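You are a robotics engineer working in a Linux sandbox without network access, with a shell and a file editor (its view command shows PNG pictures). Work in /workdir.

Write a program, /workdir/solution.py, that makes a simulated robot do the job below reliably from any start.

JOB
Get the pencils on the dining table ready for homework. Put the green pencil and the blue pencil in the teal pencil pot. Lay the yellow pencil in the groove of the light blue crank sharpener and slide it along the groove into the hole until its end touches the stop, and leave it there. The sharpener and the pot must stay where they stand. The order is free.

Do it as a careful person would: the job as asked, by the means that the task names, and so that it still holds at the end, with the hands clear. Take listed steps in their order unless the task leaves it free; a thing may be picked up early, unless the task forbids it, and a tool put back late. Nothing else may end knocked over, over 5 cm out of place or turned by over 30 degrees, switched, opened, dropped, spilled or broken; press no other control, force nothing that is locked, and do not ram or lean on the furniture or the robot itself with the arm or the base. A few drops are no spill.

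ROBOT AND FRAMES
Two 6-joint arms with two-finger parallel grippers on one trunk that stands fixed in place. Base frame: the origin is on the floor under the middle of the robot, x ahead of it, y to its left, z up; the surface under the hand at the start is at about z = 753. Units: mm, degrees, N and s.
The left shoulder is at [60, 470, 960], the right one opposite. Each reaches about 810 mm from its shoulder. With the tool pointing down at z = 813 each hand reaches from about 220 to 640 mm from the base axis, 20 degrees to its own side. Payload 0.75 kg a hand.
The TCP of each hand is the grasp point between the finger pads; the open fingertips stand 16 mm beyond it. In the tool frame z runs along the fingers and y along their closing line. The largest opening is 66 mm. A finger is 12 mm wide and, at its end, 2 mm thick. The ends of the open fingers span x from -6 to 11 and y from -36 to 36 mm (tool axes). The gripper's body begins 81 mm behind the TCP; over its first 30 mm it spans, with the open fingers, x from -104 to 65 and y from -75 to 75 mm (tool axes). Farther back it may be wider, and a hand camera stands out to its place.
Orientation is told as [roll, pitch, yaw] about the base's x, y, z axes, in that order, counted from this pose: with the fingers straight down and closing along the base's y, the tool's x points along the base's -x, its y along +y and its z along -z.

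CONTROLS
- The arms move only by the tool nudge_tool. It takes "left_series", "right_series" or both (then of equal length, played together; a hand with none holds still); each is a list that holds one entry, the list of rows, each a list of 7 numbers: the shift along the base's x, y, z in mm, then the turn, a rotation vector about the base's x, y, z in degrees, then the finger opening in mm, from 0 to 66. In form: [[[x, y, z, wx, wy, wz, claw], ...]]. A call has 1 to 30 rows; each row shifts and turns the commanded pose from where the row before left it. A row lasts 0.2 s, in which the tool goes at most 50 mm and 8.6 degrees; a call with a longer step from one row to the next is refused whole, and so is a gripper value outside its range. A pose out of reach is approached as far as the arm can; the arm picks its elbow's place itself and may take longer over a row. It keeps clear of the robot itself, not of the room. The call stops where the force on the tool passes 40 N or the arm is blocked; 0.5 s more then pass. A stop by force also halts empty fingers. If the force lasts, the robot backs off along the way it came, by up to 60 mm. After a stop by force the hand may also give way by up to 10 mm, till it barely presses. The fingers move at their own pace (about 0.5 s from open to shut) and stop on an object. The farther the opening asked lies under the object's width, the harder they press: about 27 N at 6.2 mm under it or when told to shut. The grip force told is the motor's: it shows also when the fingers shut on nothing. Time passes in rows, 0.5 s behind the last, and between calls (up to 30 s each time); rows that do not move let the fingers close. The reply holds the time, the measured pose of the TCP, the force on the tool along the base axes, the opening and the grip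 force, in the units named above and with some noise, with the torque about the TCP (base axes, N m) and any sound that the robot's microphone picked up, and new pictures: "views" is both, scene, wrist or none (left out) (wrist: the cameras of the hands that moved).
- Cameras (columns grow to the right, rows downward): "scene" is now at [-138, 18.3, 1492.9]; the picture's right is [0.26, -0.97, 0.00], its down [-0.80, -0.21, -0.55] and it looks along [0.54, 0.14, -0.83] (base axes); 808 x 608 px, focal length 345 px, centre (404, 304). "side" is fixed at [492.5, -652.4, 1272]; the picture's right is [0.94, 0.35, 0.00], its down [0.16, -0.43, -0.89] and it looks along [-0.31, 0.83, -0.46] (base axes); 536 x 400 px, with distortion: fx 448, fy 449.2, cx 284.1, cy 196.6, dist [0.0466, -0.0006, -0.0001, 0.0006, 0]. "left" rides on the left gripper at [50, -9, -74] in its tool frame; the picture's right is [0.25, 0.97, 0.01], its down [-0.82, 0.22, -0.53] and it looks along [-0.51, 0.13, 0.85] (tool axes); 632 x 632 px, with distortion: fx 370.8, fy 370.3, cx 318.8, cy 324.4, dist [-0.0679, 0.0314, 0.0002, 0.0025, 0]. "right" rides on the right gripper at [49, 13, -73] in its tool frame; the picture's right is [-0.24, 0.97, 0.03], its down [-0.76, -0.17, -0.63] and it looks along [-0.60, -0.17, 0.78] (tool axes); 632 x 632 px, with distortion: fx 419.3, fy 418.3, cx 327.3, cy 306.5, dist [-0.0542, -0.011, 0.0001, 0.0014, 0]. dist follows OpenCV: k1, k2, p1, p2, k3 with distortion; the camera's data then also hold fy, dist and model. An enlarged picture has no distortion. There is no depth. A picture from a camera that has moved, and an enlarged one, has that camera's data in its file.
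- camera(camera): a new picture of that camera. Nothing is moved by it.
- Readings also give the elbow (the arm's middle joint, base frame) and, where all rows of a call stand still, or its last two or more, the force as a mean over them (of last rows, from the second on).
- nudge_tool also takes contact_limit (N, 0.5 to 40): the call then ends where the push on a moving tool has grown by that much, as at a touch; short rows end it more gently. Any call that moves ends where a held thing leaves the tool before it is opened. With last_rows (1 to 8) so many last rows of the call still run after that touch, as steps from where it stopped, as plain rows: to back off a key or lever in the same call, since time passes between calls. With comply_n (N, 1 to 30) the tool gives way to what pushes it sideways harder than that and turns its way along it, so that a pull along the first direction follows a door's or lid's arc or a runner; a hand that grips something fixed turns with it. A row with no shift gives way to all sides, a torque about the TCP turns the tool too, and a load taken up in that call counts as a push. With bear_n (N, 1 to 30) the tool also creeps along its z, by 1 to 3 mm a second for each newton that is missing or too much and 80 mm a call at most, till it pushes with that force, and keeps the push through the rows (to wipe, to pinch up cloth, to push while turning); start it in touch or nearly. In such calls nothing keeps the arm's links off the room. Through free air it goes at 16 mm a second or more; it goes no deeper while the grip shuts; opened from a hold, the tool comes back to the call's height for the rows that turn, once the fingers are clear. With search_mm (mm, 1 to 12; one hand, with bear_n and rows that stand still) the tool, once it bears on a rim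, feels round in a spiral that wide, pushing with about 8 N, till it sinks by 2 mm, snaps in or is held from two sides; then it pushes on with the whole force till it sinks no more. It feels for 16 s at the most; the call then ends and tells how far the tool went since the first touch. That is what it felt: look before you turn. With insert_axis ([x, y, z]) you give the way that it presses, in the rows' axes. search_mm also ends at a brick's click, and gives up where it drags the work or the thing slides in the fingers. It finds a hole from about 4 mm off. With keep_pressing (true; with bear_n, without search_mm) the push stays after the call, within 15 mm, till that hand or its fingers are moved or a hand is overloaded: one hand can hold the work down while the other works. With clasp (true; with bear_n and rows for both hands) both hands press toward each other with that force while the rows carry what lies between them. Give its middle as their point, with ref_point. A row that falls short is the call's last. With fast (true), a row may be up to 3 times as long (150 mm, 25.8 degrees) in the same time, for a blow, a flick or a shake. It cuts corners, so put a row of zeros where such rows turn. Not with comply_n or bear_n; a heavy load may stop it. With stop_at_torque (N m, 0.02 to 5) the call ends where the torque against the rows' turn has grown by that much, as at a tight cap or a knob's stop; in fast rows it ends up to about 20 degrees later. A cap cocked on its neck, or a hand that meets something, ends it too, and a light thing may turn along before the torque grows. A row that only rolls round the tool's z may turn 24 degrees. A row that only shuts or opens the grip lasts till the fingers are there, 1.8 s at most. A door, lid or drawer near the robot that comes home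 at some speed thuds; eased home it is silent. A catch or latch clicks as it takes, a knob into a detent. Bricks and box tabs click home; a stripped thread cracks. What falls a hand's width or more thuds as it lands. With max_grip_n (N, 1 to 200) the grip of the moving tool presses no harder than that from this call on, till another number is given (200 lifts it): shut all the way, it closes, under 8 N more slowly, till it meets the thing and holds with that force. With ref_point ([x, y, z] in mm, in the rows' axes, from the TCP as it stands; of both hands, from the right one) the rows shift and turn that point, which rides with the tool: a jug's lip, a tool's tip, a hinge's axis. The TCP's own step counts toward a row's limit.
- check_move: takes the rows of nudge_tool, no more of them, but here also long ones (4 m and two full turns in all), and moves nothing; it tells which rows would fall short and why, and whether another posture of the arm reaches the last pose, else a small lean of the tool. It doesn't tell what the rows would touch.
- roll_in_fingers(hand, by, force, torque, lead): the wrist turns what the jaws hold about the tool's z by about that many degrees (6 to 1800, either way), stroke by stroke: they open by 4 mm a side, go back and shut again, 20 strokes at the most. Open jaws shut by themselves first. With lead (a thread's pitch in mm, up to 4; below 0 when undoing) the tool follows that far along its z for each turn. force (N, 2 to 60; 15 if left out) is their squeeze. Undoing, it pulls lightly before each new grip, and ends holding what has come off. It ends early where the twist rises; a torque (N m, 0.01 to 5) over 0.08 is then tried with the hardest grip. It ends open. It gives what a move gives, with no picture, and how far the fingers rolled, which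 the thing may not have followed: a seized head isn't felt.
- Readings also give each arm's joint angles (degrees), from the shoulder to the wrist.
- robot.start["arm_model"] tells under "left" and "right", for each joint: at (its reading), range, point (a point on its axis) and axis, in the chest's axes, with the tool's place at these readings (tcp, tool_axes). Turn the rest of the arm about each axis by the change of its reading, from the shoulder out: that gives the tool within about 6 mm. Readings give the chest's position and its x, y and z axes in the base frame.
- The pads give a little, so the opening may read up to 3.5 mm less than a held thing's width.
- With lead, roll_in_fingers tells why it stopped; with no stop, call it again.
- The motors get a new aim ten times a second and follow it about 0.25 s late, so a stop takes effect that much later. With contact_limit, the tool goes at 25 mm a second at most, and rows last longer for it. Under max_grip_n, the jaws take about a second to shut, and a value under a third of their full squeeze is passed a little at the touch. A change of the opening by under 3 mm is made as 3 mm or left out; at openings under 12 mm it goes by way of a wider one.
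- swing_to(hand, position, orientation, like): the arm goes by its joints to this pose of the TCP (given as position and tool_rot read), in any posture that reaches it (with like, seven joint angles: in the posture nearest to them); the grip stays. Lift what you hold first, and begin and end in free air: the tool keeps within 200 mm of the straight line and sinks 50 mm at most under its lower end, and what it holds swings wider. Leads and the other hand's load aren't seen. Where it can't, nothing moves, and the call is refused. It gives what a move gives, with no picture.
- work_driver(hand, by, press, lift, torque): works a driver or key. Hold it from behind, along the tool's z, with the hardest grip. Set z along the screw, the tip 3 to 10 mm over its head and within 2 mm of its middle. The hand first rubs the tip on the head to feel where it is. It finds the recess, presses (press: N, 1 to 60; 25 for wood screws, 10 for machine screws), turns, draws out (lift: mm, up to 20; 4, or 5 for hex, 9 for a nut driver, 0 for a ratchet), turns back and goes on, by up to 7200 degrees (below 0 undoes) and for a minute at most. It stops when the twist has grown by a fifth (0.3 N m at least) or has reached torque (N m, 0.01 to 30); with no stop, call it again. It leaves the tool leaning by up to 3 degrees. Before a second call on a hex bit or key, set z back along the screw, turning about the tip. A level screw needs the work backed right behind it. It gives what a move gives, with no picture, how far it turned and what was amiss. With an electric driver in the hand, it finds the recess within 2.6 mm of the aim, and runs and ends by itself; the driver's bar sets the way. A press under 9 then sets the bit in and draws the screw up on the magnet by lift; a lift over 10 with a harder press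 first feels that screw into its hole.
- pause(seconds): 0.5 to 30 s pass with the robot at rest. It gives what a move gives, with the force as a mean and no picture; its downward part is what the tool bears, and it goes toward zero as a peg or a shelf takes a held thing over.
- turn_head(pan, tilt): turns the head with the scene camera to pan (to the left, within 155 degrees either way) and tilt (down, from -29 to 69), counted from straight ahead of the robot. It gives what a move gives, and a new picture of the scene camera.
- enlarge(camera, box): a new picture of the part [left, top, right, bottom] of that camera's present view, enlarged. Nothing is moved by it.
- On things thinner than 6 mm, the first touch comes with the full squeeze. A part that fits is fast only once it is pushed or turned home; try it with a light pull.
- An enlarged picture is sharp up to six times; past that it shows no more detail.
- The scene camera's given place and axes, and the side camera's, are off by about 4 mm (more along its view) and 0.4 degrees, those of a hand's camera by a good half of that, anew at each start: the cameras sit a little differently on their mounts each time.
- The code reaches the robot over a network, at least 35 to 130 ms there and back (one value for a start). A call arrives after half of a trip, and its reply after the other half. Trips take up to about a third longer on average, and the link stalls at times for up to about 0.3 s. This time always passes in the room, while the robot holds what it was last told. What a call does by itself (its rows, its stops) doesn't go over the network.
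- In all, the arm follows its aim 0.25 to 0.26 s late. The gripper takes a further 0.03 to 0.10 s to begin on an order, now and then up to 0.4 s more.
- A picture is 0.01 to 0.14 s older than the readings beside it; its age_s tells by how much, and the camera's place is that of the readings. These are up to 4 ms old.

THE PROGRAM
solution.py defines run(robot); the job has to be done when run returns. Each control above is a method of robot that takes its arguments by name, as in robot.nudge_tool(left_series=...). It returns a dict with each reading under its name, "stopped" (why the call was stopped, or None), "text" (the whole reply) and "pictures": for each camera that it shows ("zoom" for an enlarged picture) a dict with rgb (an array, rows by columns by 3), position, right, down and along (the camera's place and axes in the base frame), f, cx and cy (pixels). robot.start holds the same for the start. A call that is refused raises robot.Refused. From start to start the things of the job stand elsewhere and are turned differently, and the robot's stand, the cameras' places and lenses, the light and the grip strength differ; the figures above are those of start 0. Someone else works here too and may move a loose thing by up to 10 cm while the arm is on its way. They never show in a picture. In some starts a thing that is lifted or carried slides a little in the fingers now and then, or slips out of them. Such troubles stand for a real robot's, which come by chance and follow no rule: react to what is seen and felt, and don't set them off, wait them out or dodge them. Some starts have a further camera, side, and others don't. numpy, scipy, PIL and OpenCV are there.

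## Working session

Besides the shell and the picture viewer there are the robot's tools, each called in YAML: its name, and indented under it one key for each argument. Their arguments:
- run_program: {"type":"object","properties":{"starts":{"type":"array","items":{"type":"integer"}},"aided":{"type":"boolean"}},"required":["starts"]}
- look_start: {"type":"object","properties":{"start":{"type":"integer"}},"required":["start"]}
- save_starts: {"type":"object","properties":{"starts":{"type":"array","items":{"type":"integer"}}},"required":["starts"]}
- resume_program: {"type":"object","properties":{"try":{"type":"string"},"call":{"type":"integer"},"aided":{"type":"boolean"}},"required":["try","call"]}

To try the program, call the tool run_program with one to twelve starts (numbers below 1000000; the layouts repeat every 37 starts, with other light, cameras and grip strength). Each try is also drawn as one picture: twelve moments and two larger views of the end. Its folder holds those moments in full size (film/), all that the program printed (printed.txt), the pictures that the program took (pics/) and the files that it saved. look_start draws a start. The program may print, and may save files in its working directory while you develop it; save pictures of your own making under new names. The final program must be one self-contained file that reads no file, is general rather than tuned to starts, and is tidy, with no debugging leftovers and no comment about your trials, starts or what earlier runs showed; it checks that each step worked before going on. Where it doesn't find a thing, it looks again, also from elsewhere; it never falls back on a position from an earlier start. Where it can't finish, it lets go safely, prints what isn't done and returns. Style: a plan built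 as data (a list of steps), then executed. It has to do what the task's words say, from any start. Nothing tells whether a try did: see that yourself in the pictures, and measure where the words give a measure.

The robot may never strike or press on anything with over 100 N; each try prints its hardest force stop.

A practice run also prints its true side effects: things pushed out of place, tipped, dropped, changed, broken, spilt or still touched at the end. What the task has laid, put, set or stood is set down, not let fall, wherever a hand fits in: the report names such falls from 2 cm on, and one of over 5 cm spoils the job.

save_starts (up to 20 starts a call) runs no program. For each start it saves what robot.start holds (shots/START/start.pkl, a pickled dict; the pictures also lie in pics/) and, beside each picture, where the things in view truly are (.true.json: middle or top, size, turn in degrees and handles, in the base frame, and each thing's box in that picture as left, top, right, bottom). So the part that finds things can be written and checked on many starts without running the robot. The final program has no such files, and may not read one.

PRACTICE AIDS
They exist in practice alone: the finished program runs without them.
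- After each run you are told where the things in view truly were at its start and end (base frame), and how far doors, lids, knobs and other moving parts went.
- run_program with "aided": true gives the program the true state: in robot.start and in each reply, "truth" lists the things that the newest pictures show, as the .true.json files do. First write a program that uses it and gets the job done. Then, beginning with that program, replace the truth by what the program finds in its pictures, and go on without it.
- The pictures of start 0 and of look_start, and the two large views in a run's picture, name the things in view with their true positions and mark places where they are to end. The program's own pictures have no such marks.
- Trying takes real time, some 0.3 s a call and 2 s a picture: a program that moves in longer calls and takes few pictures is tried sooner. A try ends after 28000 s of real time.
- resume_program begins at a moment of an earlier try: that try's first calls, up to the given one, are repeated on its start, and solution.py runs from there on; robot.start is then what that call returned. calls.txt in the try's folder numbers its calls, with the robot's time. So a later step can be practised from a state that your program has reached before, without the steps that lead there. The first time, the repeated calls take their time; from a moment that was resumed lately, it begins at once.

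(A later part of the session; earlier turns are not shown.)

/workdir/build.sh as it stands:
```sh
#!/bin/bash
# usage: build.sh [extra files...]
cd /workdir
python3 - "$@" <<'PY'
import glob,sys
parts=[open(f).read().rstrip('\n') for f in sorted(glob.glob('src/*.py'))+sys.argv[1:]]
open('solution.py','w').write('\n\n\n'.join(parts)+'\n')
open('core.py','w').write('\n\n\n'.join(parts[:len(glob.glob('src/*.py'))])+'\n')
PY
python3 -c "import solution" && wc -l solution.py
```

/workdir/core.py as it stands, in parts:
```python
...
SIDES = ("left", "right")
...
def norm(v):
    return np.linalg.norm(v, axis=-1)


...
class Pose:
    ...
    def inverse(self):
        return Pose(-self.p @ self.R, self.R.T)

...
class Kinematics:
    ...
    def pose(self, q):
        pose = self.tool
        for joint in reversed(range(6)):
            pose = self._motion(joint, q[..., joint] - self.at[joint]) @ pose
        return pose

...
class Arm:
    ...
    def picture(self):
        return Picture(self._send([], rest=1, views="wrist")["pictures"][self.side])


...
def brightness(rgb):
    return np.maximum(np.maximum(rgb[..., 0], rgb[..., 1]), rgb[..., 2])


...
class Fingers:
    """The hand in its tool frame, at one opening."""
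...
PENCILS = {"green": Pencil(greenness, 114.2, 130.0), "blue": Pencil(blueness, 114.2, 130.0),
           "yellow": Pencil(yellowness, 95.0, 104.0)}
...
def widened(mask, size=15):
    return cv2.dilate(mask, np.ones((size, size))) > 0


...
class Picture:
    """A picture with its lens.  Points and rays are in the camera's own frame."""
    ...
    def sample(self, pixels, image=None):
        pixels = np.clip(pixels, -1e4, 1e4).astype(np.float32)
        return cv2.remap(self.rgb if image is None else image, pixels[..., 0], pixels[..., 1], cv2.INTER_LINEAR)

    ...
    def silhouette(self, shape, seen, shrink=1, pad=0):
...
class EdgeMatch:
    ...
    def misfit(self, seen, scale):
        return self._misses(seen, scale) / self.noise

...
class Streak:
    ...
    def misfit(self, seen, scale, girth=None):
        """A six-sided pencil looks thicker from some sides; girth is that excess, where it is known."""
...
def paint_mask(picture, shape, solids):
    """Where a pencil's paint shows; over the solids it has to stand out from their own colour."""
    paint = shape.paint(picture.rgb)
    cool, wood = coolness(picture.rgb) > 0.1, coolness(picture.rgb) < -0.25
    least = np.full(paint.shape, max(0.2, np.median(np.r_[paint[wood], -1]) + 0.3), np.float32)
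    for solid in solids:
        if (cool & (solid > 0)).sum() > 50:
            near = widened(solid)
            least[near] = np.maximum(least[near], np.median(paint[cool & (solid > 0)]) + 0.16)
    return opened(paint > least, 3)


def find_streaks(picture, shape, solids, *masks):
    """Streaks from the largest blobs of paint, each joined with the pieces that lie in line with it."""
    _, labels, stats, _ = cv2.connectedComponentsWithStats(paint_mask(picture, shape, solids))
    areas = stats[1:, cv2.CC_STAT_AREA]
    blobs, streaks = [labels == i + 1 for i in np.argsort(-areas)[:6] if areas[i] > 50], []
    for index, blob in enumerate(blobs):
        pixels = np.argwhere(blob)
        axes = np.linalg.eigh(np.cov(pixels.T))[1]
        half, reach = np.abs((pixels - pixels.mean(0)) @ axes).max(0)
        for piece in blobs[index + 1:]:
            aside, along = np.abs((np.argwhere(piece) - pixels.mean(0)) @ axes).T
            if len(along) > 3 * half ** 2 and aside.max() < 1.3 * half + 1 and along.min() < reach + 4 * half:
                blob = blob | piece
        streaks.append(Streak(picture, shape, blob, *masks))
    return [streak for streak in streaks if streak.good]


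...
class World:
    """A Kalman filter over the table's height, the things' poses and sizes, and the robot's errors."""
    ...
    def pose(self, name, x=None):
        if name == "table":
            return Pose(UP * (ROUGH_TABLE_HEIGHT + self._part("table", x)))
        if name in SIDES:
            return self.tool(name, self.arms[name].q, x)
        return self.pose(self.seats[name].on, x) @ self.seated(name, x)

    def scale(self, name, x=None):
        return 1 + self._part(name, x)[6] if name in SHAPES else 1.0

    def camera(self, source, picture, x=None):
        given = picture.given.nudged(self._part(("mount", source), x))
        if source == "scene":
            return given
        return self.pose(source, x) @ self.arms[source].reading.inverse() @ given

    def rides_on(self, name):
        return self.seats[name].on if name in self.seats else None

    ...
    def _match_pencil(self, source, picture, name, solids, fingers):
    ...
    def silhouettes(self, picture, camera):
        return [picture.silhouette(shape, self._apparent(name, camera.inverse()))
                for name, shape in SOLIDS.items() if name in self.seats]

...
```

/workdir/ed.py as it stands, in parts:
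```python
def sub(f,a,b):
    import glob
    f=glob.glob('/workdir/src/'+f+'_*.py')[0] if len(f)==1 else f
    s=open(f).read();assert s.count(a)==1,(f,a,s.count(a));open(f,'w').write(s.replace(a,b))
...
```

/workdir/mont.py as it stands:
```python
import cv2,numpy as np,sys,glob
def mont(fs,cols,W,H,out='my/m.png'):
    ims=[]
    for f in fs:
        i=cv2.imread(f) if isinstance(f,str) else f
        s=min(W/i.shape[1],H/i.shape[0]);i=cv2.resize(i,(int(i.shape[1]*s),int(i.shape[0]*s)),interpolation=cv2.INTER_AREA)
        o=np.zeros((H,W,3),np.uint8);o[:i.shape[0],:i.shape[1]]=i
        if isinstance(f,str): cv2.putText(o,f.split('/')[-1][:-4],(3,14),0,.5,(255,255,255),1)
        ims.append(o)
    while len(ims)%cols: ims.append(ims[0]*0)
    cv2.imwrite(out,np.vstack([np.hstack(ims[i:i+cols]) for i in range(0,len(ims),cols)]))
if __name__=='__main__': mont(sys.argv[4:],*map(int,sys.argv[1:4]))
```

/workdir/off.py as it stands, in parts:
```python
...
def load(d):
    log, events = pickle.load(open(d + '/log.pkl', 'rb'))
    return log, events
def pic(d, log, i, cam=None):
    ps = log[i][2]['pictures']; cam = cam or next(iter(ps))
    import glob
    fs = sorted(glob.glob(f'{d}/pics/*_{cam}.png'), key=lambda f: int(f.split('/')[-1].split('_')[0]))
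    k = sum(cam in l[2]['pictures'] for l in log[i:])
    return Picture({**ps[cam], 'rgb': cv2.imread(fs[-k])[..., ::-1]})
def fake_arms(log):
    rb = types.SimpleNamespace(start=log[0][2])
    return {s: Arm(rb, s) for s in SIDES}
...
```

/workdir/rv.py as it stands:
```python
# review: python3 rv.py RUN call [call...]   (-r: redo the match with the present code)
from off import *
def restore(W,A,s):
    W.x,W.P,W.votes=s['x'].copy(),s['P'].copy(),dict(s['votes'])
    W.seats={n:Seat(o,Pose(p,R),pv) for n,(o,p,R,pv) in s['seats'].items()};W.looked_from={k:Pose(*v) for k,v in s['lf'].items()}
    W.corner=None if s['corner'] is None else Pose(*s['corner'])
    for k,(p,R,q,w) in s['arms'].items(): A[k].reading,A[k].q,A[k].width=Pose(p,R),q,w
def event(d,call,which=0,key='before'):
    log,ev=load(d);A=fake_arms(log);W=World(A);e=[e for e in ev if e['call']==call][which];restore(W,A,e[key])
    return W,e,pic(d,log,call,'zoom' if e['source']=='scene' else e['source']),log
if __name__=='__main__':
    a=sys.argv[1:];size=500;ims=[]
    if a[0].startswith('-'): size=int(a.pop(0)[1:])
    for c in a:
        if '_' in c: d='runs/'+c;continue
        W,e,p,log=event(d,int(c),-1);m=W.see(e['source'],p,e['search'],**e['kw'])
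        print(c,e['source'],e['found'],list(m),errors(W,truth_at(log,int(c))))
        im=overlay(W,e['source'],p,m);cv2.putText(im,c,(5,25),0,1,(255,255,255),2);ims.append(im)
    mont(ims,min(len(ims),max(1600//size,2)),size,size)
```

```bash
cd /workdir && cat src/e_world.py
```

```text
# ---------------------------------------------------------------------------- the estimate

WORK_LOW, WORK_HIGH = np.array([160.0, -400.0]), np.array([720.0, 460.0])
ROUGH_TABLE_HEIGHT = 750.0

# What a thing rides on ("table", "sharpener", "pot" or a hand), a pose in that frame near
# which it is estimated, and how far along the thing's x that pose lies from its origin.
Seat = namedtuple("Seat", "on near pivot")
Sighting = namedtuple("Sighting", "name match")


def in_work_area(points):
    return bool(((points[..., :2] > WORK_LOW) & (points[..., :2] < WORK_HIGH)).all())


class World:
    """A Kalman filter over the table's height, the things' poses and sizes, and the robot's errors."""

    LOCAL_ERROR = np.array([0.5] * 3 + [0.15] * 3)
    ARM_ERROR = [0.7, 0.8, 0.8, 2, 3, 3] + [6] * 3 + [0.4] * 3 + [1.5] * 3      # joints, base, tool
    SETTLING_IN_FINGERS = [1, 0.5, 1, 0, 1.5, 0.7]
    SAG_IN_FINGERS, SLIDE_IN_FINGERS = [0.5, 0, 0.2, 0, 4, 0], [6, 0.1, 1.5, 0, 25, 0.3]
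    PLAUSIBLE, IF_MOVED, IF_FALSE = 30.0, 20.0, 40.0

    def __init__(self, arms):
        self.arms, self.seats, self.corner = arms, {}, None
        spreads = {"table": [15], ("mount", "scene"): [4, 4, 6, 0.4, 0.4, 0.4]}
        for side in SIDES:
            spreads.update({("arm", side): self.ARM_ERROR, ("local", side): self.LOCAL_ERROR,
                            ("mount", side): [1.8, 1.8, 2.6, 0.2, 0.2, 0.2], ("girth", side): [0]})
        spreads.update({name: [0] * 6 + [0.012] for name in SHAPES})
        ends = np.cumsum([len(spread) for spread in spreads.values()])
        self.slots = {key: np.arange(end - len(spread), end) for (key, spread), end in zip(spreads.items(), ends)}
        self.x, self.P = np.zeros(ends[-1]), np.diag(np.concatenate(list(spreads.values())) ** 2)
        self.looked_from = {side: arm.reading for side, arm in arms.items()}
        self.votes = dict.fromkeys(PENCILS, 0.0)

    # Poses under a state x, the present estimate by default.

    def _part(self, key, x):
        return (self.x if x is None else x)[self.slots[key]]

    def _arm_error(self, side, x=None):
        error = self._part(("arm", side), x)
        return error[:6], error[6:12] + self._part(("local", side), x), error[12:]

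    def tool(self, side, q, x=None):
        """Where the tool truly is when the joints read q."""
        joints, twist, offset = self._arm_error(side, x)
        pose = self.arms[side].kin.pose(q + joints)
        return Pose(pose.out(offset) + twist[:3], rot(twist[3:]) @ pose.R)

    def joints_for(self, side, tool):
        joints, twist, offset = self._arm_error(side)
        pose = Pose(tool.p - twist[:3], rot(-twist[3:]) @ tool.R) @ Pose(-offset)
        return self.arms[side].kin.joints(pose) - joints

    def seated(self, name, x=None):
        seat = self.seats[name]
        return seat.near.nudged(self._part(name, x)) @ Pose([-seat.pivot, 0, 0])

    def pose(self, name, x=None):
        if name == "table":
            return Pose(UP * (ROUGH_TABLE_HEIGHT + self._part("table", x)))
        if name in SIDES:
            return self.tool(name, self.arms[name].q, x)
        return self.pose(self.seats[name].on, x) @ self.seated(name, x)

    def scale(self, name, x=None):
        return 1 + self._part(name, x)[6] if name in SHAPES else 1.0

    def camera(self, source, picture, x=None):
        given = picture.given.nudged(self._part(("mount", source), x))
        if source == "scene":
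            return given
        return self.pose(source, x) @ self.arms[source].reading.inverse() @ given

    def rides_on(self, name):
        return self.seats[name].on if name in self.seats else None

    def doubt(self, name):
        return np.sqrt(np.diag(self.P)[self.slots[name][:3]].max())

    def groove_floor(self):
        return SHARPENER.FLOOR * self.scale("sharpener")

    def over_table(self, points):
        """How far inside the table's near and right edges the points are."""
        return self.corner.into(points)[..., :2].min(-1)

    # Changes.

    def seat(self, name, on, pose, spread, pivot=0.0):
        """Start a thing's estimate anew, from its pose in the frame that it rides on."""
        self.seats = {**self.seats, name: Seat(on, pose @ Pose([pivot, 0, 0]), pivot)}
        self._reset(name, spread)

    def _reset(self, key, spread):
        slots = self.slots[key][:6]
        self.x, self.P = self.x.copy(), self.P.copy()
        self.x[slots], self.P[slots], self.P[:, slots] = 0, 0, 0
        self.loosen(key, spread)

    def hand_over(self, name, on, spread):
        self.seat(name, on, self.pose(on).inverse() @ self.pose(name), spread)

    def take(self, name, side):
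        """The fingers have shut on a pencil, which centres it and lines it up between them."""
        pose = self.pose(side).inverse() @ self.pose(name)
        pivot = (Fingers.END - pose.p) @ pose.R[:, 0]
        direction, across = unit(pose.R[:, 0] * [1, 0, 1]), LEFT * np.sign(pose.R[1, 1])
        axes = np.stack([direction, across, np.cross(direction, across)], -1)
        gripped = Pose(pose.out(AHEAD * pivot) * [1, 0, 1], axes)
        self.seat(name, side, gripped @ Pose(-AHEAD * pivot), self.SETTLING_IN_FINGERS, pivot)
        self._reset(("girth", side), 0.4)

    def loosen(self, name, spread):
        slots = self.slots[name][:6]
        self.P = self.P.copy()
        self.P[slots, slots] += np.square(spread)

    def forget(self, name):
        self.seats = {key: seat for key, seat in self.seats.items() if key != name}

    def _fade_local_error(self, side):
        """The part of an arm's error that its model misses holds only near where it was seen."""
        now, then = self.arms[side].reading, self.looked_from[side]
        away = np.hypot(norm(now.p - then.p) / 120, norm(rotvec(now.R @ then.R.T)) / 30)
        kept, slots = min(np.exp(-away ** 2 / 2), 0.97), self.slots["local", side]
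        self.x[slots] *= kept
        self.P[slots] *= kept
        self.P[:, slots] *= kept
        self.P[slots, slots] += (1 - kept ** 2) * self.LOCAL_ERROR ** 2
        self.looked_from[side] = now

    def _weigh(self, source, picture, sightings, moved=()):
        """How badly the sightings fit, and the estimate that they would lead to."""
        kept = self.x, self.P, self.seats
        if not sightings:
            return 0.0, kept
        over_table = self.pose("table").inverse() @ self.camera(source, picture)
        for name, match in sightings:
            if name in moved and self.rides_on(name) in SIDES:
                self.loosen(name, self.SLIDE_IN_FINGERS)
            elif name in moved:
                self.seat(name, "table", match.standing(over_table), 30 * SHAPES[name].FREE)

        def misfit(x):
            eye, parts = self.camera(source, picture, x).inverse(), []
            for name, match in sightings:
                girth = self._part(("girth", source), x) if self.rides_on(name) == source else []
                parts.append(match.misfit(eye @ self.pose(name, x), self.scale(name, x), *girth))
            return np.concatenate(parts)

        frames = {"table", source} | {s.name for s in sightings} | {self.rides_on(s.name) for s in sightings}
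        slots = [i for key, slots in self.slots.items() if key in frames or key[1] in frames
                 for i in slots if self.P[i, i] > 0]
        x = self.x
        for name in moved:
            if self.rides_on(name) in SIDES:
                swung = x + np.outer(np.arange(-90, 91, 6), np.eye(len(x))[self.slots[name][4]])
                x = min(swung, key=lambda x: np.abs(misfit(x)).sum())
        for _ in range(5):
            now = misfit(x)
            slope = np.zeros((len(now), len(x)))
            slope[:, slots] = np.transpose([(misfit(x + step) - now) / 1e-4 for step in 1e-4 * np.eye(len(x))[slots]])
            surprise = slope @ (x - self.x) - now
            P = np.linalg.solve(np.eye(len(x)) + self.P @ slope.T @ slope, self.P)
            change = P @ slope.T @ surprise
            x, last = self.x + change, x
            if np.abs(x - last).max() < 0.3:
                break
        result = surprise @ (surprise - slope @ change), (x, (P + P.T) / 2, self.seats)
        self.x, self.P, self.seats = kept
        return result

    def _absorb(self, source, picture, sightings, moved):
        """Take in the sightings; where they clash, a thing was moved or a sighting is false."""
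        cost, estimate = self._weigh(source, picture, sightings, moved)
        while cost > self.PLAUSIBLE:
            options = [(self.IF_FALSE, [s for s in sightings if s is not one], moved) for one in sightings]
            options += [(self.IF_MOVED + 10 * (name in SOLIDS), sightings, moved | {name})
                        for name, _ in sightings if name not in moved and self.rides_on(name) in ("table", *SIDES)]
            results = [self._weigh(source, picture, *option[1:]) for option in options]
            best = int(np.argmin([option[0] + result[0] for option, result in zip(options, results)]))
            if options[best][0] + results[best][0] > cost:
                break
            (_, sightings, moved), (cost, estimate) = options[best], results[best]
        self.x, self.P, self.seats = estimate
        return dict(sightings)

    # Looking.

    def _apparent(self, name, eye):
        """The pose in the camera at which the shape, at its listed size, looks like the thing."""
        seen = eye @ self.pose(name)
        return Pose(seen.p / self.scale(name), seen.R)

    def _match_solid(self, picture, camera, name, taken, search):
        shape = SOLIDS[name]
        if name in self.seats:
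            expected = self._apparent(name, camera.inverse())
            rough = [(seen, 13) for seen in [expected, *best_overlaps(picture, shape, [expected], taken)]]
            match = best_match(picture, shape, [(expected, 4), *rough])
            if match:
                return match
        if not search:
            return None
        camera = self.pose("table").inverse() @ camera
        cool = opened(coolness(picture.rgb) > 0.12, 15)
        if taken is not None:
            cool[widened(picture.silhouette(*taken))] = 0
        _, _, stats, middles = cv2.connectedComponentsWithStats(cool)
        for i in np.argsort(-stats[1:, cv2.CC_STAT_AREA])[:6] + 1:
            place = on_level(camera, picture.ray(middles[i]), shape.MIDDLE[2])
            if in_work_area(place):
                poses = [camera.inverse() @ Pose(place, rot(UP * yaw)) @ Pose(-shape.MIDDLE) for yaw in shape.YAWS]
                rough = [(seen, 20) for seen in best_overlaps(picture, shape, poses, taken)[:5]]
                match = best_match(picture, shape, rough)
                if match:
                    return match
        return None

    def _match_pencil(self, source, picture, name, solids, fingers):
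        shape, on, robot = PENCILS[name], self.rides_on(name), is_robot(picture.rgb)
        camera = self.camera(source, picture)
        behind = (coolness(picture.rgb) > 0.15) & (sum(widened(solid) for solid in solids) > 0)
        if on in (None, "table"):
            streaks = find_streaks(picture, shape, solids, (robot & fingers) | behind, robot | behind)
            return self._longest_lying(streaks, self.pose("table").inverse() @ camera)
        in_hand, seen, pivot = on in SIDES, camera.inverse() @ self.pose(name), self.seats[name].pivot
        swung = seen @ Pose(AHEAD * pivot, turned(LEFT, np.arange(-90, 91, 15) * in_hand))
        rays = unit(swung.out(np.outer(np.arange(-40, shape.length + 40, 4) - pivot, AHEAD)))
        blends_in = behind & (shape.paint is not yellowness)
        masks = ((robot & fingers) | blends_in) & in_hand, robot & (in_hand and on != source)
        for streak in find_streaks(picture, shape, solids, *masks):
            if norm(rays[:, :, None] - streak.sides[0]).min(1).max(1).min() * norm(seen.p) < (25 if in_hand else 15):
                return streak
        return None

    @staticmethod
    def _longest_lying(streaks, camera):
        """The longest streak that would be as thick as a pencil if it lay on the table."""
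        longest, best = 22.0, None
        for streak in streaks:
            ends, thickness = streak.lying(camera)
            length = norm(ends[1] - ends[0])
            if 4.5 < thickness < 11 and longest < length < 1.25 * streak.shape.painted and in_work_area(ends):
                longest, best = length, streak
        return best

    def silhouettes(self, picture, camera):
        return [picture.silhouette(shape, self._apparent(name, camera.inverse()))
                for name, shape in SOLIDS.items() if name in self.seats]

    def see(self, source, picture, search=()):
        """Update the estimate from a picture, searching all of it for some things; give what it shows."""
        sightings, taken, solids, fingers = [], None, [], False
        if source in SIDES:
            self._fade_local_error(source)
        camera = self.camera(source, picture)
        if source in SIDES:
            shape, seen = Fingers(self.arms[source].width), camera.inverse() @ self.pose(source)
            fingers = widened(picture.silhouette(shape, seen), 41)
            match = EdgeMatch(picture, shape, seen, (35, 15, 6, 3), np.array([0.03] * 3 + [3] * 3))
            if match.good and self.arms[source].width > 45:
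                sightings.append(Sighting(source, match))
        for name, shape in SOLIDS.items():
            if name in self.seats or name in search:
                match = self._match_solid(picture, camera, name, taken, name in search)
                if match:
                    sightings.append(Sighting(name, match))
                if match or name in self.seats:
                    taken = shape, match.seen if match else self._apparent(name, camera.inverse())
                    solids.append(picture.silhouette(*taken))
        for name in PENCILS:
            if self.rides_on(name) != "pot" and (name in self.seats or name in search):
                streak = self._match_pencil(source, picture, name, solids, fingers)
                if streak:
                    sightings.append(Sighting(name, streak))
        seats = self.seats
        matches = self._absorb(source, picture, sightings, set(SHAPES) - set(seats))
        for name in PENCILS:
            if name in matches and self.rides_on(name) == "table":
                self.votes[name] *= self.seats[name] is seats.get(name)
                self._vote_on_point(name, matches[name], camera)
        return matches

    def _vote_on_point(self, name, streak, camera):
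        """Turn a pencil's estimate round when most of the evidence has its point at the other end."""
        direction = self.pose(name).R[:, 0] @ camera.R
        self.votes[name] += streak.pointing() * np.sign((streak.ends[1] - streak.ends[0]) @ direction)
        if self.votes[name] < 0:
            self.votes[name] *= -1
            self.seat(name, "table", self.seated(name) @ Pose(AHEAD * PENCILS[name].painted, rot(UP * 180)),
                      5 * Pencil.FREE)

    def find_table_corner(self, picture):
        """The frame at the table's near right corner, with x away from the robot."""
        x, y = np.arange(200, 620, 2.0), np.arange(-420, 300, 2.0)
        plane = self.pose("table").out(np.stack(grid(x, y, [0]), -1))
        top = picture.sample(picture.pixel(self.camera("scene", picture).into(plane)).reshape(len(x), len(y), 2))
        usual = np.median(top[coolness(top) < -0.2], 0)
        wood = (norm(unit(top) - unit(usual)) < 0.14) & (top.sum(-1) > 0.6 * usual.sum())
        wood = opened(wood, 7) > 0
        columns = (y > -100) & wood.any(0)
        if columns.sum() < 50:
            raise Trouble("the table's near edge is not in view")
        (slope, offset), _ = straight_line(y[columns], x[wood.argmax(0)][columns], 4.0)
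        edge = Pose([offset, 0, 0], rot(-UP * np.degrees(np.arctan(slope))))
        side = edge.into(np.stack([x, y[wood.argmax(1)], 0 * x], -1))[wood.any(1)]
        side = side[(side[:, 0] > 15) & (side[:, 0] < 150)]
        if len(side) < 10:
            raise Trouble("the table's right edge is not in view")
        self.corner = edge @ Pose([0, np.median(side[:, 1]), 0])

    def find_in_groove(self, name, source, picture):
        """Seat a pencil that is not yet found in the groove, if the picture shows it there."""
        if name in self.seats:
            return
        along_groove = Pose([SHARPENER.MOUTH - 12, 0, self.groove_floor() + Pencil.LIES_AT])
        self.seat(name, "sharpener", along_groove, [25, 2, 0.2, 0, 0.2, 2.5], PENCILS[name].MIDDLE[0])
        solids = self.silhouettes(picture, self.camera(source, picture))
        streak = self._match_pencil(source, picture, name, solids, False)
        fits = streak and self._absorb(source, picture, [Sighting(name, streak)], set())
        if not fits or abs(self.seated(name).out(PENCILS[name].MIDDLE)[1]) > 6:
            self.forget(name)

    def find_in_pot(self, name, source, picture):
        """Seat a pencil that is not yet found in the pot, if some way of leaning in it explains the picture."""
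        if name in self.seats:
            return
        shape, pot, camera = PENCILS[name], self.pose("pot"), self.camera(source, picture)
        lean, foot_turn, foot_out = grid(np.arange(0, 360, 3), np.arange(48, 313, 12), [0.3, 0.65, 1])
        feet = heading(lean + foot_turn) * (foot_out * (POT.FOOT - POT.WALL - 3))[:, None] + UP * (POT.FLOOR + 2)
        ways = unit(heading(lean) * (POT.RIM - POT.WALL - 4) + UP * POT.HEIGHT - feet)
        along = np.arange(4, shape.length, 3.0)
        points = feet[:, None] + ways[:, None] * along[:, None]
        seen, eye = camera.inverse() @ pot, pot.into(camera.p)
        mask = paint_mask(picture, shape, self.silhouettes(picture, camera)).astype(np.float32)
        mask = cv2.GaussianBlur(mask, (0, 0), 1.5 * picture.focal[0] / norm(seen.p))
        paint = picture.sample(picture.pixel(seen.out(points)), mask)
        at_rim = points + (eye - points) * (POT.HEIGHT - points[..., 2:]) / (eye[2] - points[..., 2:])
        shown = (points[..., 2] > POT.HEIGHT) | (norm(at_rim[..., :2]) < POT.RIM - POT.WALL)
        lit = shown & (points[..., 2] > POT.HEIGHT - 35) & (along < shape.painted - 3)
        hits, misses = (paint * shown).sum(1), ((paint < 0.3) & lit).sum(1)
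        best = np.argmax(hits - 0.5 * misses)
        if hits[best] > 4 and misses[best] < 0.4 * lit[best].sum():
            self.seat(name, "pot", pose_along(feet[best], ways[best]), np.zeros(6))
```

```bash
cd /workdir && cat src/c_shapes.py | head -120; python3 - <<'E'
import cv2,numpy as np,json
from core import *
d='runs/031_start61/pics/'
ims=[]
for i in (56,87,89,110,207):
    j=json.load(open(d+'%03d_left.json'%i));im=cv2.imread(d+'%03d_left.png'%i);j['rgb']=im[...,::-1]
    if i==56: print({k:v for k,v in j.items() if k!='rgb'})
    y=100;print(i,[tuple(int(v) for v in im[y,x,::-1]) for x in range(318,376,3)])
E
```

```text
# ---------------------------------------------------------------------------- colours and shapes

def brightness(rgb):
    return np.maximum(np.maximum(rgb[..., 0], rgb[..., 1]), rgb[..., 2])


def coolness(rgb):
    """Above zero for the pot and the sharpener, below for the wooden table."""
    return (np.minimum(rgb[..., 1], rgb[..., 2]) - rgb[..., 0]) / (brightness(rgb) + 20)


def is_robot(rgb):
    """Dark grey, or tinged by the table that it mirrors."""
    light = brightness(rgb)
    return (light < 125) & (np.ptp(rgb, axis=-1) < np.minimum(0.45 * light + 4, 40)) & (coolness(rgb) < 0.13)


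def greenness(rgb):
    return (rgb[..., 1] - np.maximum(rgb[..., 0], rgb[..., 2])) / (brightness(rgb) + 15)


def blueness(rgb):
    return (rgb[..., 2] - np.maximum(rgb[..., 0], rgb[..., 1])) / (brightness(rgb) + 15)


def yellowness(rgb):
    red, green, blue = rgb[..., 0], rgb[..., 1], rgb[..., 2]
    share = (np.minimum(red, green) - np.abs(red - green) / 2 - blue) / (brightness(rgb) + 15)
    return np.minimum(1.5 * share - 0.13, 0.65)


# Points on a shape's visible edges: the edge's direction, its outer side, and whether more of
# the same shape lies behind it.
Outline = namedtuple("Outline", "points along outward inner")


class Solid:
    """A blue-green thing that stands on the table."""

    @staticmethod
    def edge_strength(inside, outside, slope, inner, on_robot):
        within, beyond = coolness(inside), coolness(outside)
        on_table = (within > np.clip(beyond + 0.2, -0.15, -0.03)) & (beyond < -0.1) & ~on_robot
        on_itself = (within > -0.03) & (beyond > -0.03) & ~on_robot
        change = unit(outside - inside)
        return np.where(inner[:, None], on_itself * np.abs(slope.mean(-1)), on_table * dot(slope, change))


class Sharpener(Solid):
    """Origin under the middle of the base plate, x along the groove toward the hole."""

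    MOUTH, FACE, STOP = -82.5, 12.8, 27.8
    FLOOR, RAIL, HALF_GROOVE = 50.0, 59.2, 7.15
    BOXES = [((MOUTH, -40, 2.5), (82.5, 40, 7.35), 1.55),          # low corner, high corner, rounding
             ((MOUTH, HALF_GROOVE, FLOOR), (FACE, 11.85, RAIL), 0),
             ((MOUTH, -11.85, FLOOR), (FACE, -HALF_GROOVE, RAIL), 0),
             ((FACE, -35.85, 7.35), (32.5, 35.85, 100), 0),
             ((32.5, -35.85, 7.35), (82.4, 35.85, 100), 3.2)]
    PEDESTAL = ((MOUTH, -11.85, 7.35), (FACE, 11.85, FLOOR), 0)
    CRANK = ((82, -45, 15), (145, 45, 110), 0)
    MIDDLE = np.array([10.0, 0, 45])
    YAWS = np.arange(0, 360, 10.0)
    FREE = np.array([1, 1, 0, 0, 0, 1])
    TOLERANCE = 0.15

    def __init__(self):
        self.parts = [*self.BOXES, self.PEDESTAL]
        self.hulls = [box_corners(low, high) for low, high, _ in self.parts]
        edges = []
        for index, (low, high, rounding) in enumerate(self.BOXES):
            middle, half = np.add(low, high) / 2, np.subtract(high, low) / 2 - rounding
            for axis, first, second in itertools.product(range(3), (-1, 1), (-1, 1)):
                along, a, b = np.roll(np.eye(3), -axis, 0) * [[1], [first], [second]]
                if half[axis] > 2 and (index == 0 or (a + b)[2] >= 0):
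                    edges += [(middle + half * (a + b + share * along), along, a, b, rounding)
                              for share in np.linspace(-1, 1, int(half[axis] / 1.5) + 3)[1:-1]]
        self.edges = [np.array(column) for column in zip(*edges)]

    def _entry(self, eye, points):
        """How far beyond each point the line of sight first meets the sharpener."""
        ray, entry = unit(points - eye) + 1e-12, np.full(len(points), np.inf)
        for low, high, rounding in self.parts:
            inset = 0.3 * rounding + 0.05
            a, b = (np.add(low, inset) - eye) / ray, (np.subtract(high, inset) - eye) / ray
            near, far = np.minimum(a, b).max(1), np.maximum(a, b).min(1)
            entry = np.where(near < far, np.minimum(entry, near), entry)
        return entry - norm(points - eye)

    def outline(self, eye):
        points, along, a, b, rounding = self.edges
        sight = eye - points
        faces = (dot(sight, a) > rounding).astype(int) + (dot(sight, b) > rounding)
        outward = unit(np.cross(sight, along))
        outward *= np.where(dot(outward, a + b) < 0, -1, 1)[:, None]
        points = points + rounding[:, None] * outward
        keep = ((faces == 1) | ((faces == 2) & (rounding == 0))) & (self._entry(eye, points) > -1)
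        keep &= (self._entry(eye, points + 0.7 * outward) > -5) & (self._entry(eye, points - 0.7 * outward) > -7)
        inner = np.isfinite(self._entry(eye, points + 1.5 * outward))
        return Outline(points[keep], along[keep], outward[keep], inner[keep])

    def distance(self, points):
        return np.min([box_distance(points, low, high) for low, high, _ in [*self.parts, self.CRANK]], 0)


class Pot(Solid):
    """A tapered cup; origin under its middle."""

    HEIGHT, RIM, FOOT, WALL, FLOOR = 95.0, 36.7, 27.7, 2.4, 4.0
    MIDDLE = np.array([0, 0, 50.0])
    YAWS = [0.0]
    FREE = np.array([1, 1, 0, 0, 0, 0])
    TOLERANCE = 0.5

    def __init__(self):
        self.around = heading(np.arange(0, 360, 5.0))
        self.hulls = [np.vstack([self._wall(self.around, 0), self._wall(self.around, self.HEIGHT)])]

    def radius(self, height):
        return self.FOOT + (self.RIM - self.FOOT) * np.clip(height / self.HEIGHT, 0, 1)

{'position': [341.4, 160.1, 943.3], 'right': [0.3875, -0.9202, 0.0562], 'down': [-0.8523, -0.3343, 0.4022], 'along': [-0.3513, -0.2038, -0.9138], 'f': 332.0, 'cx': 317.6, 'cy': 323.6, 'fy': 332.1, 'dist': [-0.0054, 0.0032, -0.0005, -0.0002, 0], 'model': 'radial', 'age_s': 0.081}
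56 [(197, 230, 232), (198, 229, 230), (198, 228, 230), (196, 230, 232), (146, 196, 206), (61, 105, 131), (115, 124, 99), (171, 149, 50), (199, 179, 79), (233, 231, 198), (232, 231, 206), (231, 231, 204), (233, 231, 196), (202, 185, 99), (159, 164, 126), (76, 128, 157), (68, 122, 153), (72, 127, 155), (95, 154, 179), (158, 216, 228)]
87 [(159, 232, 245), (189, 246, 249), (191, 246, 249), (191, 245, 248), (189, 246, 248), (189, 246, 248), (188, 246, 249), (173, 242, 249), (103, 156, 174), (75, 113, 134), (86, 110, 114), (147, 134, 61), (155, 136, 47), (168, 145, 44), (209, 191, 97), (251, 249, 189), (250, 250, 190), (248, 249, 190), (248, 249, 190), (249, 249, 186)]
89 [(188, 247, 253), (208, 250, 252), (211, 251, 252), (210, 250, 251), (210, 249, 251), (206, 250, 252), (170, 228, 236), (71, 114, 137), (84, 112, 120), (160, 144, 70), (179, 156, 51), (210, 185, 67), (255, 248, 199), (252, 252, 219), (250, 251, 217), (250, 251, 217), (251, 251, 216), (251, 242, 182), (224, 201, 100), (165, 173, 140)]
110 [(144, 224, 240), (155, 227, 240), (189, 240, 244), (197, 239, 241), (195, 239, 241), (195, 239, 241), (197, 239, 241), (195, 239, 241), (172, 231, 237), (76, 119, 137), (77, 111, 128), (136, 134, 86), (162, 141, 49), (185, 162, 49), (215, 196, 95), (243, 242, 202), (241, 241, 206), (241, 241, 207), (243, 243, 207), (244, 244, 208)]
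207 [(133, 216, 243), (143, 223, 243), (156, 227, 241), (194, 243, 246), (198, 242, 244), (199, 242, 244), (199, 241, 243), (200, 242, 245), (196, 242, 245), (161, 222, 231), (74, 117, 136), (81, 113, 129), (139, 132, 77), (172, 151, 51), (202, 177, 53), (227, 209, 106), (246, 244, 205), (245, 245, 209), (244, 245, 207), (244, 244, 207)]
```

```bash
cd /workdir && cat off.py; nproc; ls runs/*/log.pkl | tr '\n' ' '; cat > t60.py <<'E'
import cv2,numpy as np,json
from core import *
d='runs/031_start61/pics/'
ims=[]
for i in (56,87,89,110,207):
    j=json.load(open(d+'%03d_left.json'%i));im=cv2.imread(d+'%03d_left.png'%i);j['rgb']=im[...,::-1]
    p=Picture(j);sh=PENCILS['yellow'];m=paint_mask(p,sh,[])
    z=np.zeros(m.shape,bool)
    for s in find_streaks(p,sh,[],z,z): print(i,'width px',(norm(s.sides[0]-s.sides[1])*p.focal[0]).round(1),s.open)
    g=im.copy();g[m>0]=(0,0,255)
    ims.append(cv2.resize(np.vstack([im[:290,270:420],g[:290,270:420]]),None,fx=2,fy=2))
cv2.imwrite('my/m.png',np.hstack(ims))
E
python3 t60.py
```

```text
import pickle, cv2, numpy as np, time, sys, types
from core import *
import core
from mont import mont
np.set_printoptions(precision=2, suppress=True, linewidth=200)
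def load(d):
    log, events = pickle.load(open(d + '/log.pkl', 'rb'))
    return log, events
def pic(d, log, i, cam=None):
    ps = log[i][2]['pictures']; cam = cam or next(iter(ps))
    import glob
    fs = sorted(glob.glob(f'{d}/pics/*_{cam}.png'), key=lambda f: int(f.split('/')[-1].split('_')[0]))
    k = sum(cam in l[2]['pictures'] for l in log[i:])
    return Picture({**ps[cam], 'rgb': cv2.imread(fs[-k])[..., ::-1]})
def fake_arms(log):
    rb = types.SimpleNamespace(start=log[0][2])
    return {s: Arm(rb, s) for s in SIDES}
def truth_at(log, i):
    out = []
    for j in list(range(i, -1, -1)) + list(range(i, len(log))):
        T = log[j][2].get('truth') or []
        for t in T:
            same = [o for o in out if o['name'] == t['name']]
            if not same or (t['name'] == 'coloured pencil' and len(same) < 2 and (any(same[0] is u for u in T) or (sum(u['name'] == t['name'] for u in T) == 2 and t is max((u for u in T if u['name'] == t['name']), key=lambda u: norm(np.subtract(u['centre'], same[0]['centre'])))))): out.append(t)
    return out
def overlay(world, source, picture, matches, k=1):
    im = np.ascontiguousarray(picture.rgb[..., ::-1].clip(0, 255).astype(np.uint8))
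    im = cv2.resize(im, None, fx=k, fy=k)
    cam = world.camera(source, picture)
    P = lambda p: tuple(int(v) for v in np.clip(((p + .5) * k - .5) * 16, -1e6, 1e6))
    for n in world.seats:
        seen = cam.inverse() @ world.pose(n)
        if n in SOLIDS:
            for p in picture.pixel(seen.out(SOLIDS[n].outline(seen.inverse().p).points * world.scale(n))): cv2.circle(im, P(p), 16, (255, 0, 255), -1, 16, 4)
        else:
            s = PENCILS[n]; pts = picture.pixel(seen.out(np.array([[0, 0, 0], [s.painted, 0, 0], [s.length, 0, 0]]) * world.scale(n)))
            cv2.line(im, P(pts[0]), P(pts[2]), (255, 0, 255), 1, 16, 4)
            for p in pts: cv2.circle(im, P(p), 40, (255, 255, 255), 1, 16, 4)
    for n, m in matches.items():
        if isinstance(m, EdgeMatch):
            for p in m.pixels: cv2.circle(im, P(p), 20, (0, 255, 0), -1, 16, 4)
        else:
            for a, b in picture.pixel(m.sides): cv2.line(im, P(a), P(b), (255, 255, 0), 1, 16, 4)
            for p, o in zip(picture.pixel(m.ends), m.open): cv2.circle(im, P(p), 40, (0, 255, 0) if o else (0, 0, 255), -1, 16, 4)
    return im
TN = {'pot': 'pencil pot', 'sharpener': 'crank pencil sharpener', 'yellow': 'pencil', 'green': 'coloured pencil', 'blue': 'coloured pencil'}
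def errors(world, truth):
    out = []
    for n in world.seats:
        p = world.pose(n); c = p.p if n in SOLIDS else p.out([PENCILS[n].length / 2, 0, 0])
        ts = [t for t in truth if t['name'] == TN[n]]
        if not ts: continue
        t = min(ts, key=lambda t: norm(np.array(t['centre']) - c))
        tc = np.array(t['centre']); 
        if n in SOLIDS: tc[2] = t['foot_top_z'][0]
        if norm(c - tc) > 40 and n in('green','blue') and len(ts)<2: continue
        dy = (yaw_of(p.R[:, 0]) - t['yaw'] - (90 if n == 'sharpener' else 0) + 180) % 360 - 180
        out.append('%s(%s%s)' % (n[0], ' '.join('%.1f' % v for v in c - tc), '' if n == 'pot' else ' |%.1f' % dy))
    return ' '.join(out)
if __name__ == '__main__':
  for d in sys.argv[1:]:
    log, _ = load(d); A = fake_arms(log); W = World(A); ims = []; nz = 0
    for i, (name, kw, r) in enumerate(log):
        if 'left_position' in r:
            for a in A.values(): a._read(r)
        if not r['pictures'] or name in ('start', 'turn_head'): continue
        p = pic(d, log, i); src = 'scene' if name == 'enlarge' else next(iter(r['pictures']))
        t = time.time(); m = W.see(src, p, search=nz == 0)
        if nz == 0: W.find_table_corner(p); print(d, 'corner', W.corner.p, yaw_of(W.corner.R[:, 0]))
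        nz += 1
        print(i, src, '%.1fs' % (time.time() - t), ''.join(k[0] for k in m), errors(W, truth_at(log, i)))
        im = overlay(W, src, p, m); cv2.putText(im, str(i), (5, 25), 0, 1, (255, 255, 255), 2); ims.append(im); cv2.imwrite(f'my/o{i}.png', im)
    mont(ims, 4, 500, 420)
2
runs/003_start0/log.pkl runs/004_start0/log.pkl runs/006_start3/log.pkl runs/007_start3/log.pkl runs/009_start0/log.pkl runs/009_start1/log.pkl runs/009_start11/log.pkl runs/009_start12/log.pkl runs/009_start2/log.pkl runs/009_start3/log.pkl runs/009_start5/log.pkl runs/009_start9/log.pkl runs/010_start3/log.pkl runs/011_start3/log.pkl runs/014_start2/log.pkl runs/014_start3/log.pkl runs/015_start2/log.pkl runs/016_start2/log.pkl runs/017_start0/log.pkl runs/017_start1/log.pkl runs/017_start11/log.pkl runs/017_start12/log.pkl runs/017_start8/log.pkl runs/017_start9/log.pkl runs/018_start1/log.pkl runs/018_start10/log.pkl runs/018_start12/log.pkl runs/018_start4/log.pkl runs/018_start5/log.pkl runs/018_start6/log.pkl runs/018_start7/log.pkl runs/018_start9/log.pkl runs/019_start13/log.pkl runs/019_start14/log.pkl runs/019_start15/log.pkl runs/019_start16/log.pkl runs/019_start17/log.pkl runs/019_start18/log.pkl runs/019_start19/log.pkl runs/019_start39/log.pkl runs/019_start4/log.pkl runs/019_start40/log.pkl runs/019_start6/log.pkl runs/019_start7/log.pkl runs/020_start37/log.pkl runs/020_start38/log.pkl runs/020_start41/log.pkl runs/020_start42/log.pkl runs/020_start43/log.pkl runs/020_start44/log.pkl runs/020_start45/log.pkl runs/020_start47/log.pkl runs/021_start41/log.pkl runs/021_start44/log.pkl runs/021_start45/log.pkl runs/021_start46/log.pkl runs/021_start48/log.pkl runs/021_start49/log.pkl runs/021_start50/log.pkl runs/021_start51/log.pkl runs/022_start50/log.pkl runs/023_start44/log.pkl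 runs/024_start44/log.pkl runs/025_start44/log.pkl runs/025_start52/log.pkl runs/025_start53/log.pkl runs/025_start54/log.pkl runs/025_start55/log.pkl runs/025_start56/log.pkl runs/025_start74/log.pkl runs/025_start75/log.pkl runs/025_start76/log.pkl runs/025_start77/log.pkl runs/025_start78/log.pkl runs/025_start79/log.pkl runs/030_start32/log.pkl runs/030_start49/log.pkl runs/030_start57/log.pkl runs/030_start69/log.pkl 56 width px [18.6 19. ] [False False]
87 width px [28.  28.2] [False  True]
89 width px [7.1 7.5] [False  True]
89 width px [4.3 4.5] [False  True]
110 width px [7.8 8.3] [False  True]
110 width px [4.1 6.1] [False  True]
207 width px [7.8 8.4] [False  True]
207 width px [4.2 6.3] [False  True]
```

View /workdir/my/m.png

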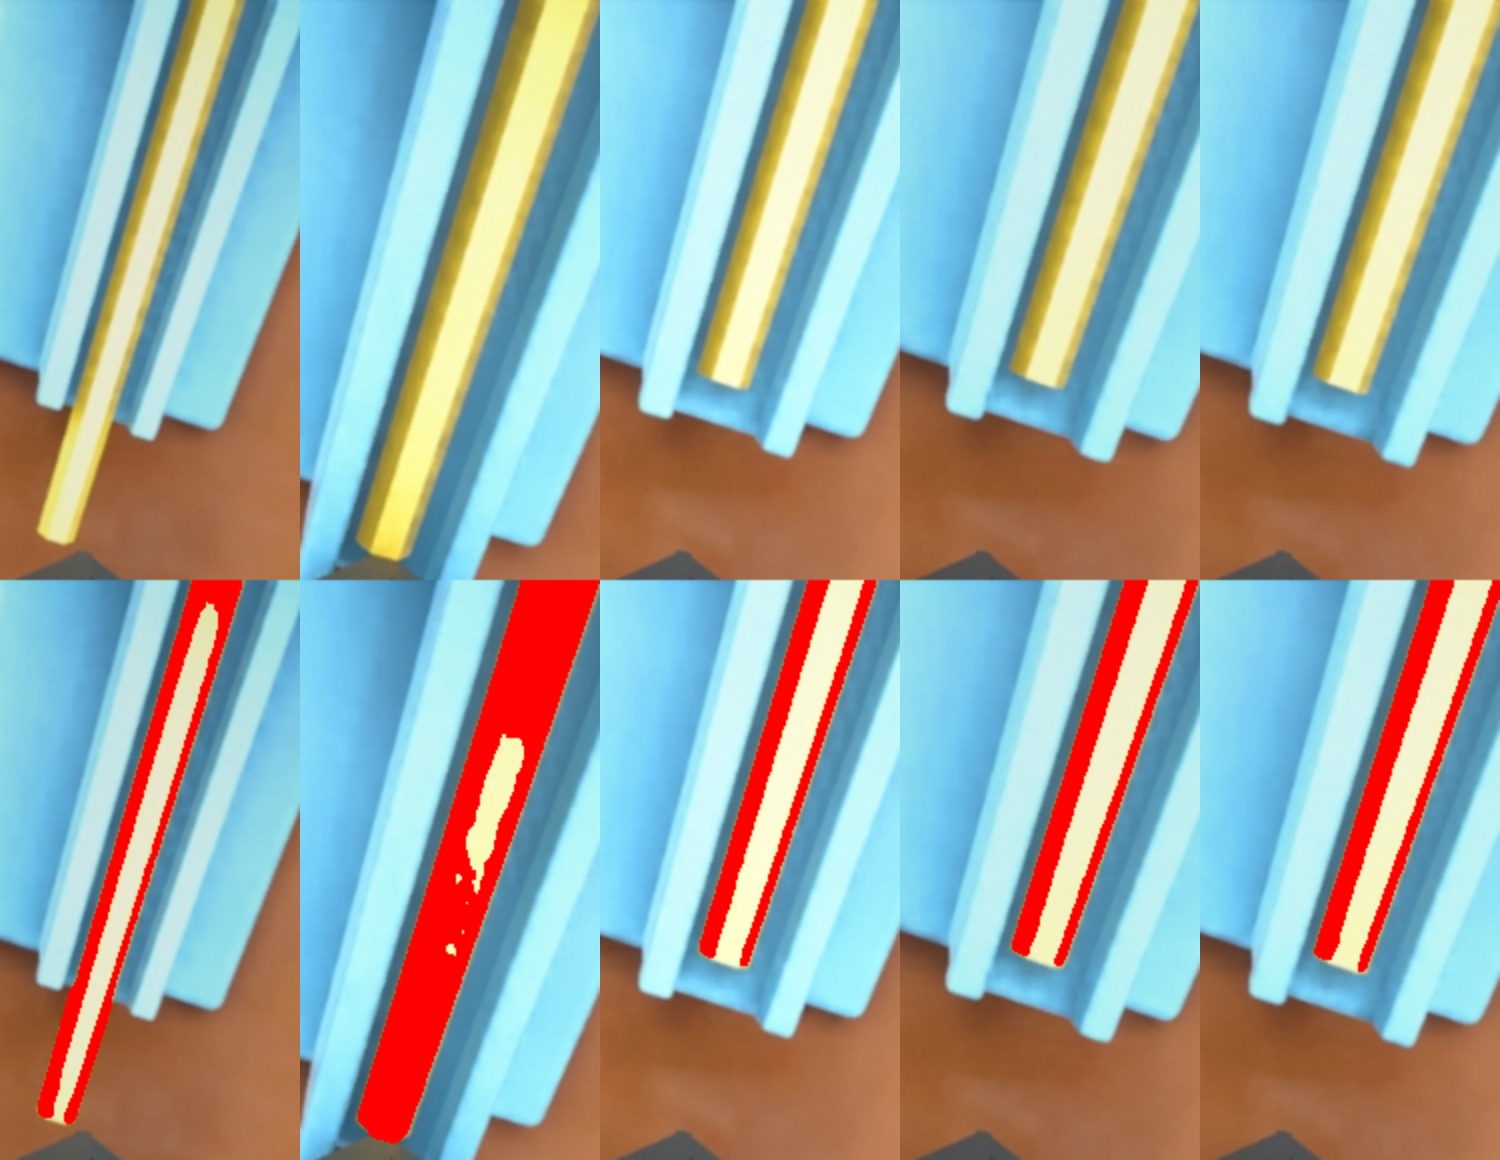

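```bash
cd /workdir && cat ed.py && cp core.py my/core_old.py && python3 - <<'E'
from ed import *
sub('d','''            least[near] = np.maximum(least[near], np.median(paint[cool & (solid > 0)]) + 0.16)
''','''            least[near] = np.maximum(least[near], np.median(paint[cool & (solid > 0)]) + 0.16)
        if shape.paint is yellowness:           # against blue, even a glint with a tinge of it does
            least[(solid > 0) & is_glint(picture.rgb)] = -0.1
''')
sub('c','''def greenness(rgb):''','''def is_glint(rgb):
    return rgb.min(-1) > np.maximum(0.6 * brightness(rgb), 140)


def greenness(rgb):''')
sub('d','''            aside, along = np.abs((np.argwhere(piece) - pixels.mean(0)) @ axes).T
            if len(along) > 3 * half ** 2 and aside.max() < 1.3 * half + 1 and along.min() < reach + 4 * half:
                blob = blob | piece
''','''            offsets = (np.argwhere(piece) - pixels.mean(0)) @ axes
            aside, along = np.abs(offsets).T
            between = picture.sample((pixels.mean(0) + offsets * [0.5, 1] @ axes.T)[None, :3000, ::-1])
            in_line = len(along) > 3 * half ** 2 and aside.max() < 1.3 * half + 1 and along.min() < reach + 4 * half
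            alongside = np.ptp(offsets[:, 1]) > 3 * aside.max() and np.median(along) < reach
            if in_line or (alongside and np.mean(is_glint(between) & (shape.paint(between) > -0.15)) > 0.6):
                blob = blob | piece
''')
E
./build.sh; python3 t60.py; cat > t61.py <<'E'
# old against new pencil matching on the logged pictures
import importlib.util,warnings
from rv import *
warnings.simplefilter('ignore')
sp=importlib.util.spec_from_file_location('old','my/core_old.py');old=importlib.util.module_from_spec(sp);sp.loader.exec_module(old)
old.yellowness=core.yellowness
new=core.find_streaks
tot=0
for run in sys.argv[1:]:
    d=run.rstrip('/');log,ev=load(d);A=fake_arms(log);W=World(A)
    for e in ev:
        try: restore(W,A,e['after'] if 'after' in e else e['before']);p=pic(d,log,e['call'],'zoom' if e['source']=='scene' else e['source'])
        except Exception as x: continue
        src=e['source'];cam=W.camera(src,p);solids=W.silhouettes(p,cam)
        fingers=src in SIDES and widened(p.silhouette(Fingers(A[src].width),cam.inverse()@W.pose(src)),41)
        for n in PENCILS:
            if W.rides_on(n) in (None,'pot'): continue
            r=[]
            for f in (old.find_streaks,new):
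                core.find_streaks=f;s=W._match_pencil(src,p,n,solids,fingers)
                r.append(None if s is None else s.misfit(cam.inverse()@W.pose(n),W.scale(n)))
            tot+=1
            a,b=r
            if (a is None)!=(b is None) or (a is not None and (len(a)!=len(b) or np.abs(np.abs(a)-np.abs(b)).max()>1)):
                print(d[5:],e['call'],src,n,W.rides_on(n),a,b,flush=True)
print(tot)
E
(timeout 560 python3 t61.py runs/025_start5? runs/030_start{32,49} > my/a.txt 2>&1 &  timeout 560 python3 t61.py runs/025_start7? runs/030_start{57,69} > my/b.txt 2>&1; wait); cat my/a.txt my/b.txt | cut -c1-200 | head -80
```

```text
def sub(f,a,b):
    import glob
    f=glob.glob('/workdir/src/'+f+'_*.py')[0] if len(f)==1 else f
    s=open(f).read();assert s.count(a)==1,(f,a,s.count(a));open(f,'w').write(s.replace(a,b))
def between(f,a,z,b):
    import glob
    f=glob.glob('/workdir/src/'+f+'_*.py')[0] if len(f)==1 else f
    s=open(f).read();assert s.count(a)==1,(f,a,s.count(a));i=s.index(a);j=s.index(z,i) if z else len(s);open(f,'w').write(s[:i]+b+s[j:])
1790 solution.py
56 width px [18.6 19. ] [False False]
87 width px [28.  28.2] [False  True]
89 width px [24.2 25.1] [False  True]
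89 width px [4.3 4.5] [False  True]
110 width px [25.7 26.8] [False  True]
110 width px [4.1 6.1] [False  True]
207 width px [25.8 26.9] [False  True]
207 width px [4.2 6.3] [False  True]
824
025_start75 233 right yellow sharpener [ 6.26  6.44 -3.14  0.04] [ 7.93  8.09 -4.23 -0.01  0.19]
025_start75 236 right yellow sharpener None [ 6.37  6.45 -3.21  0.02]
1207
```

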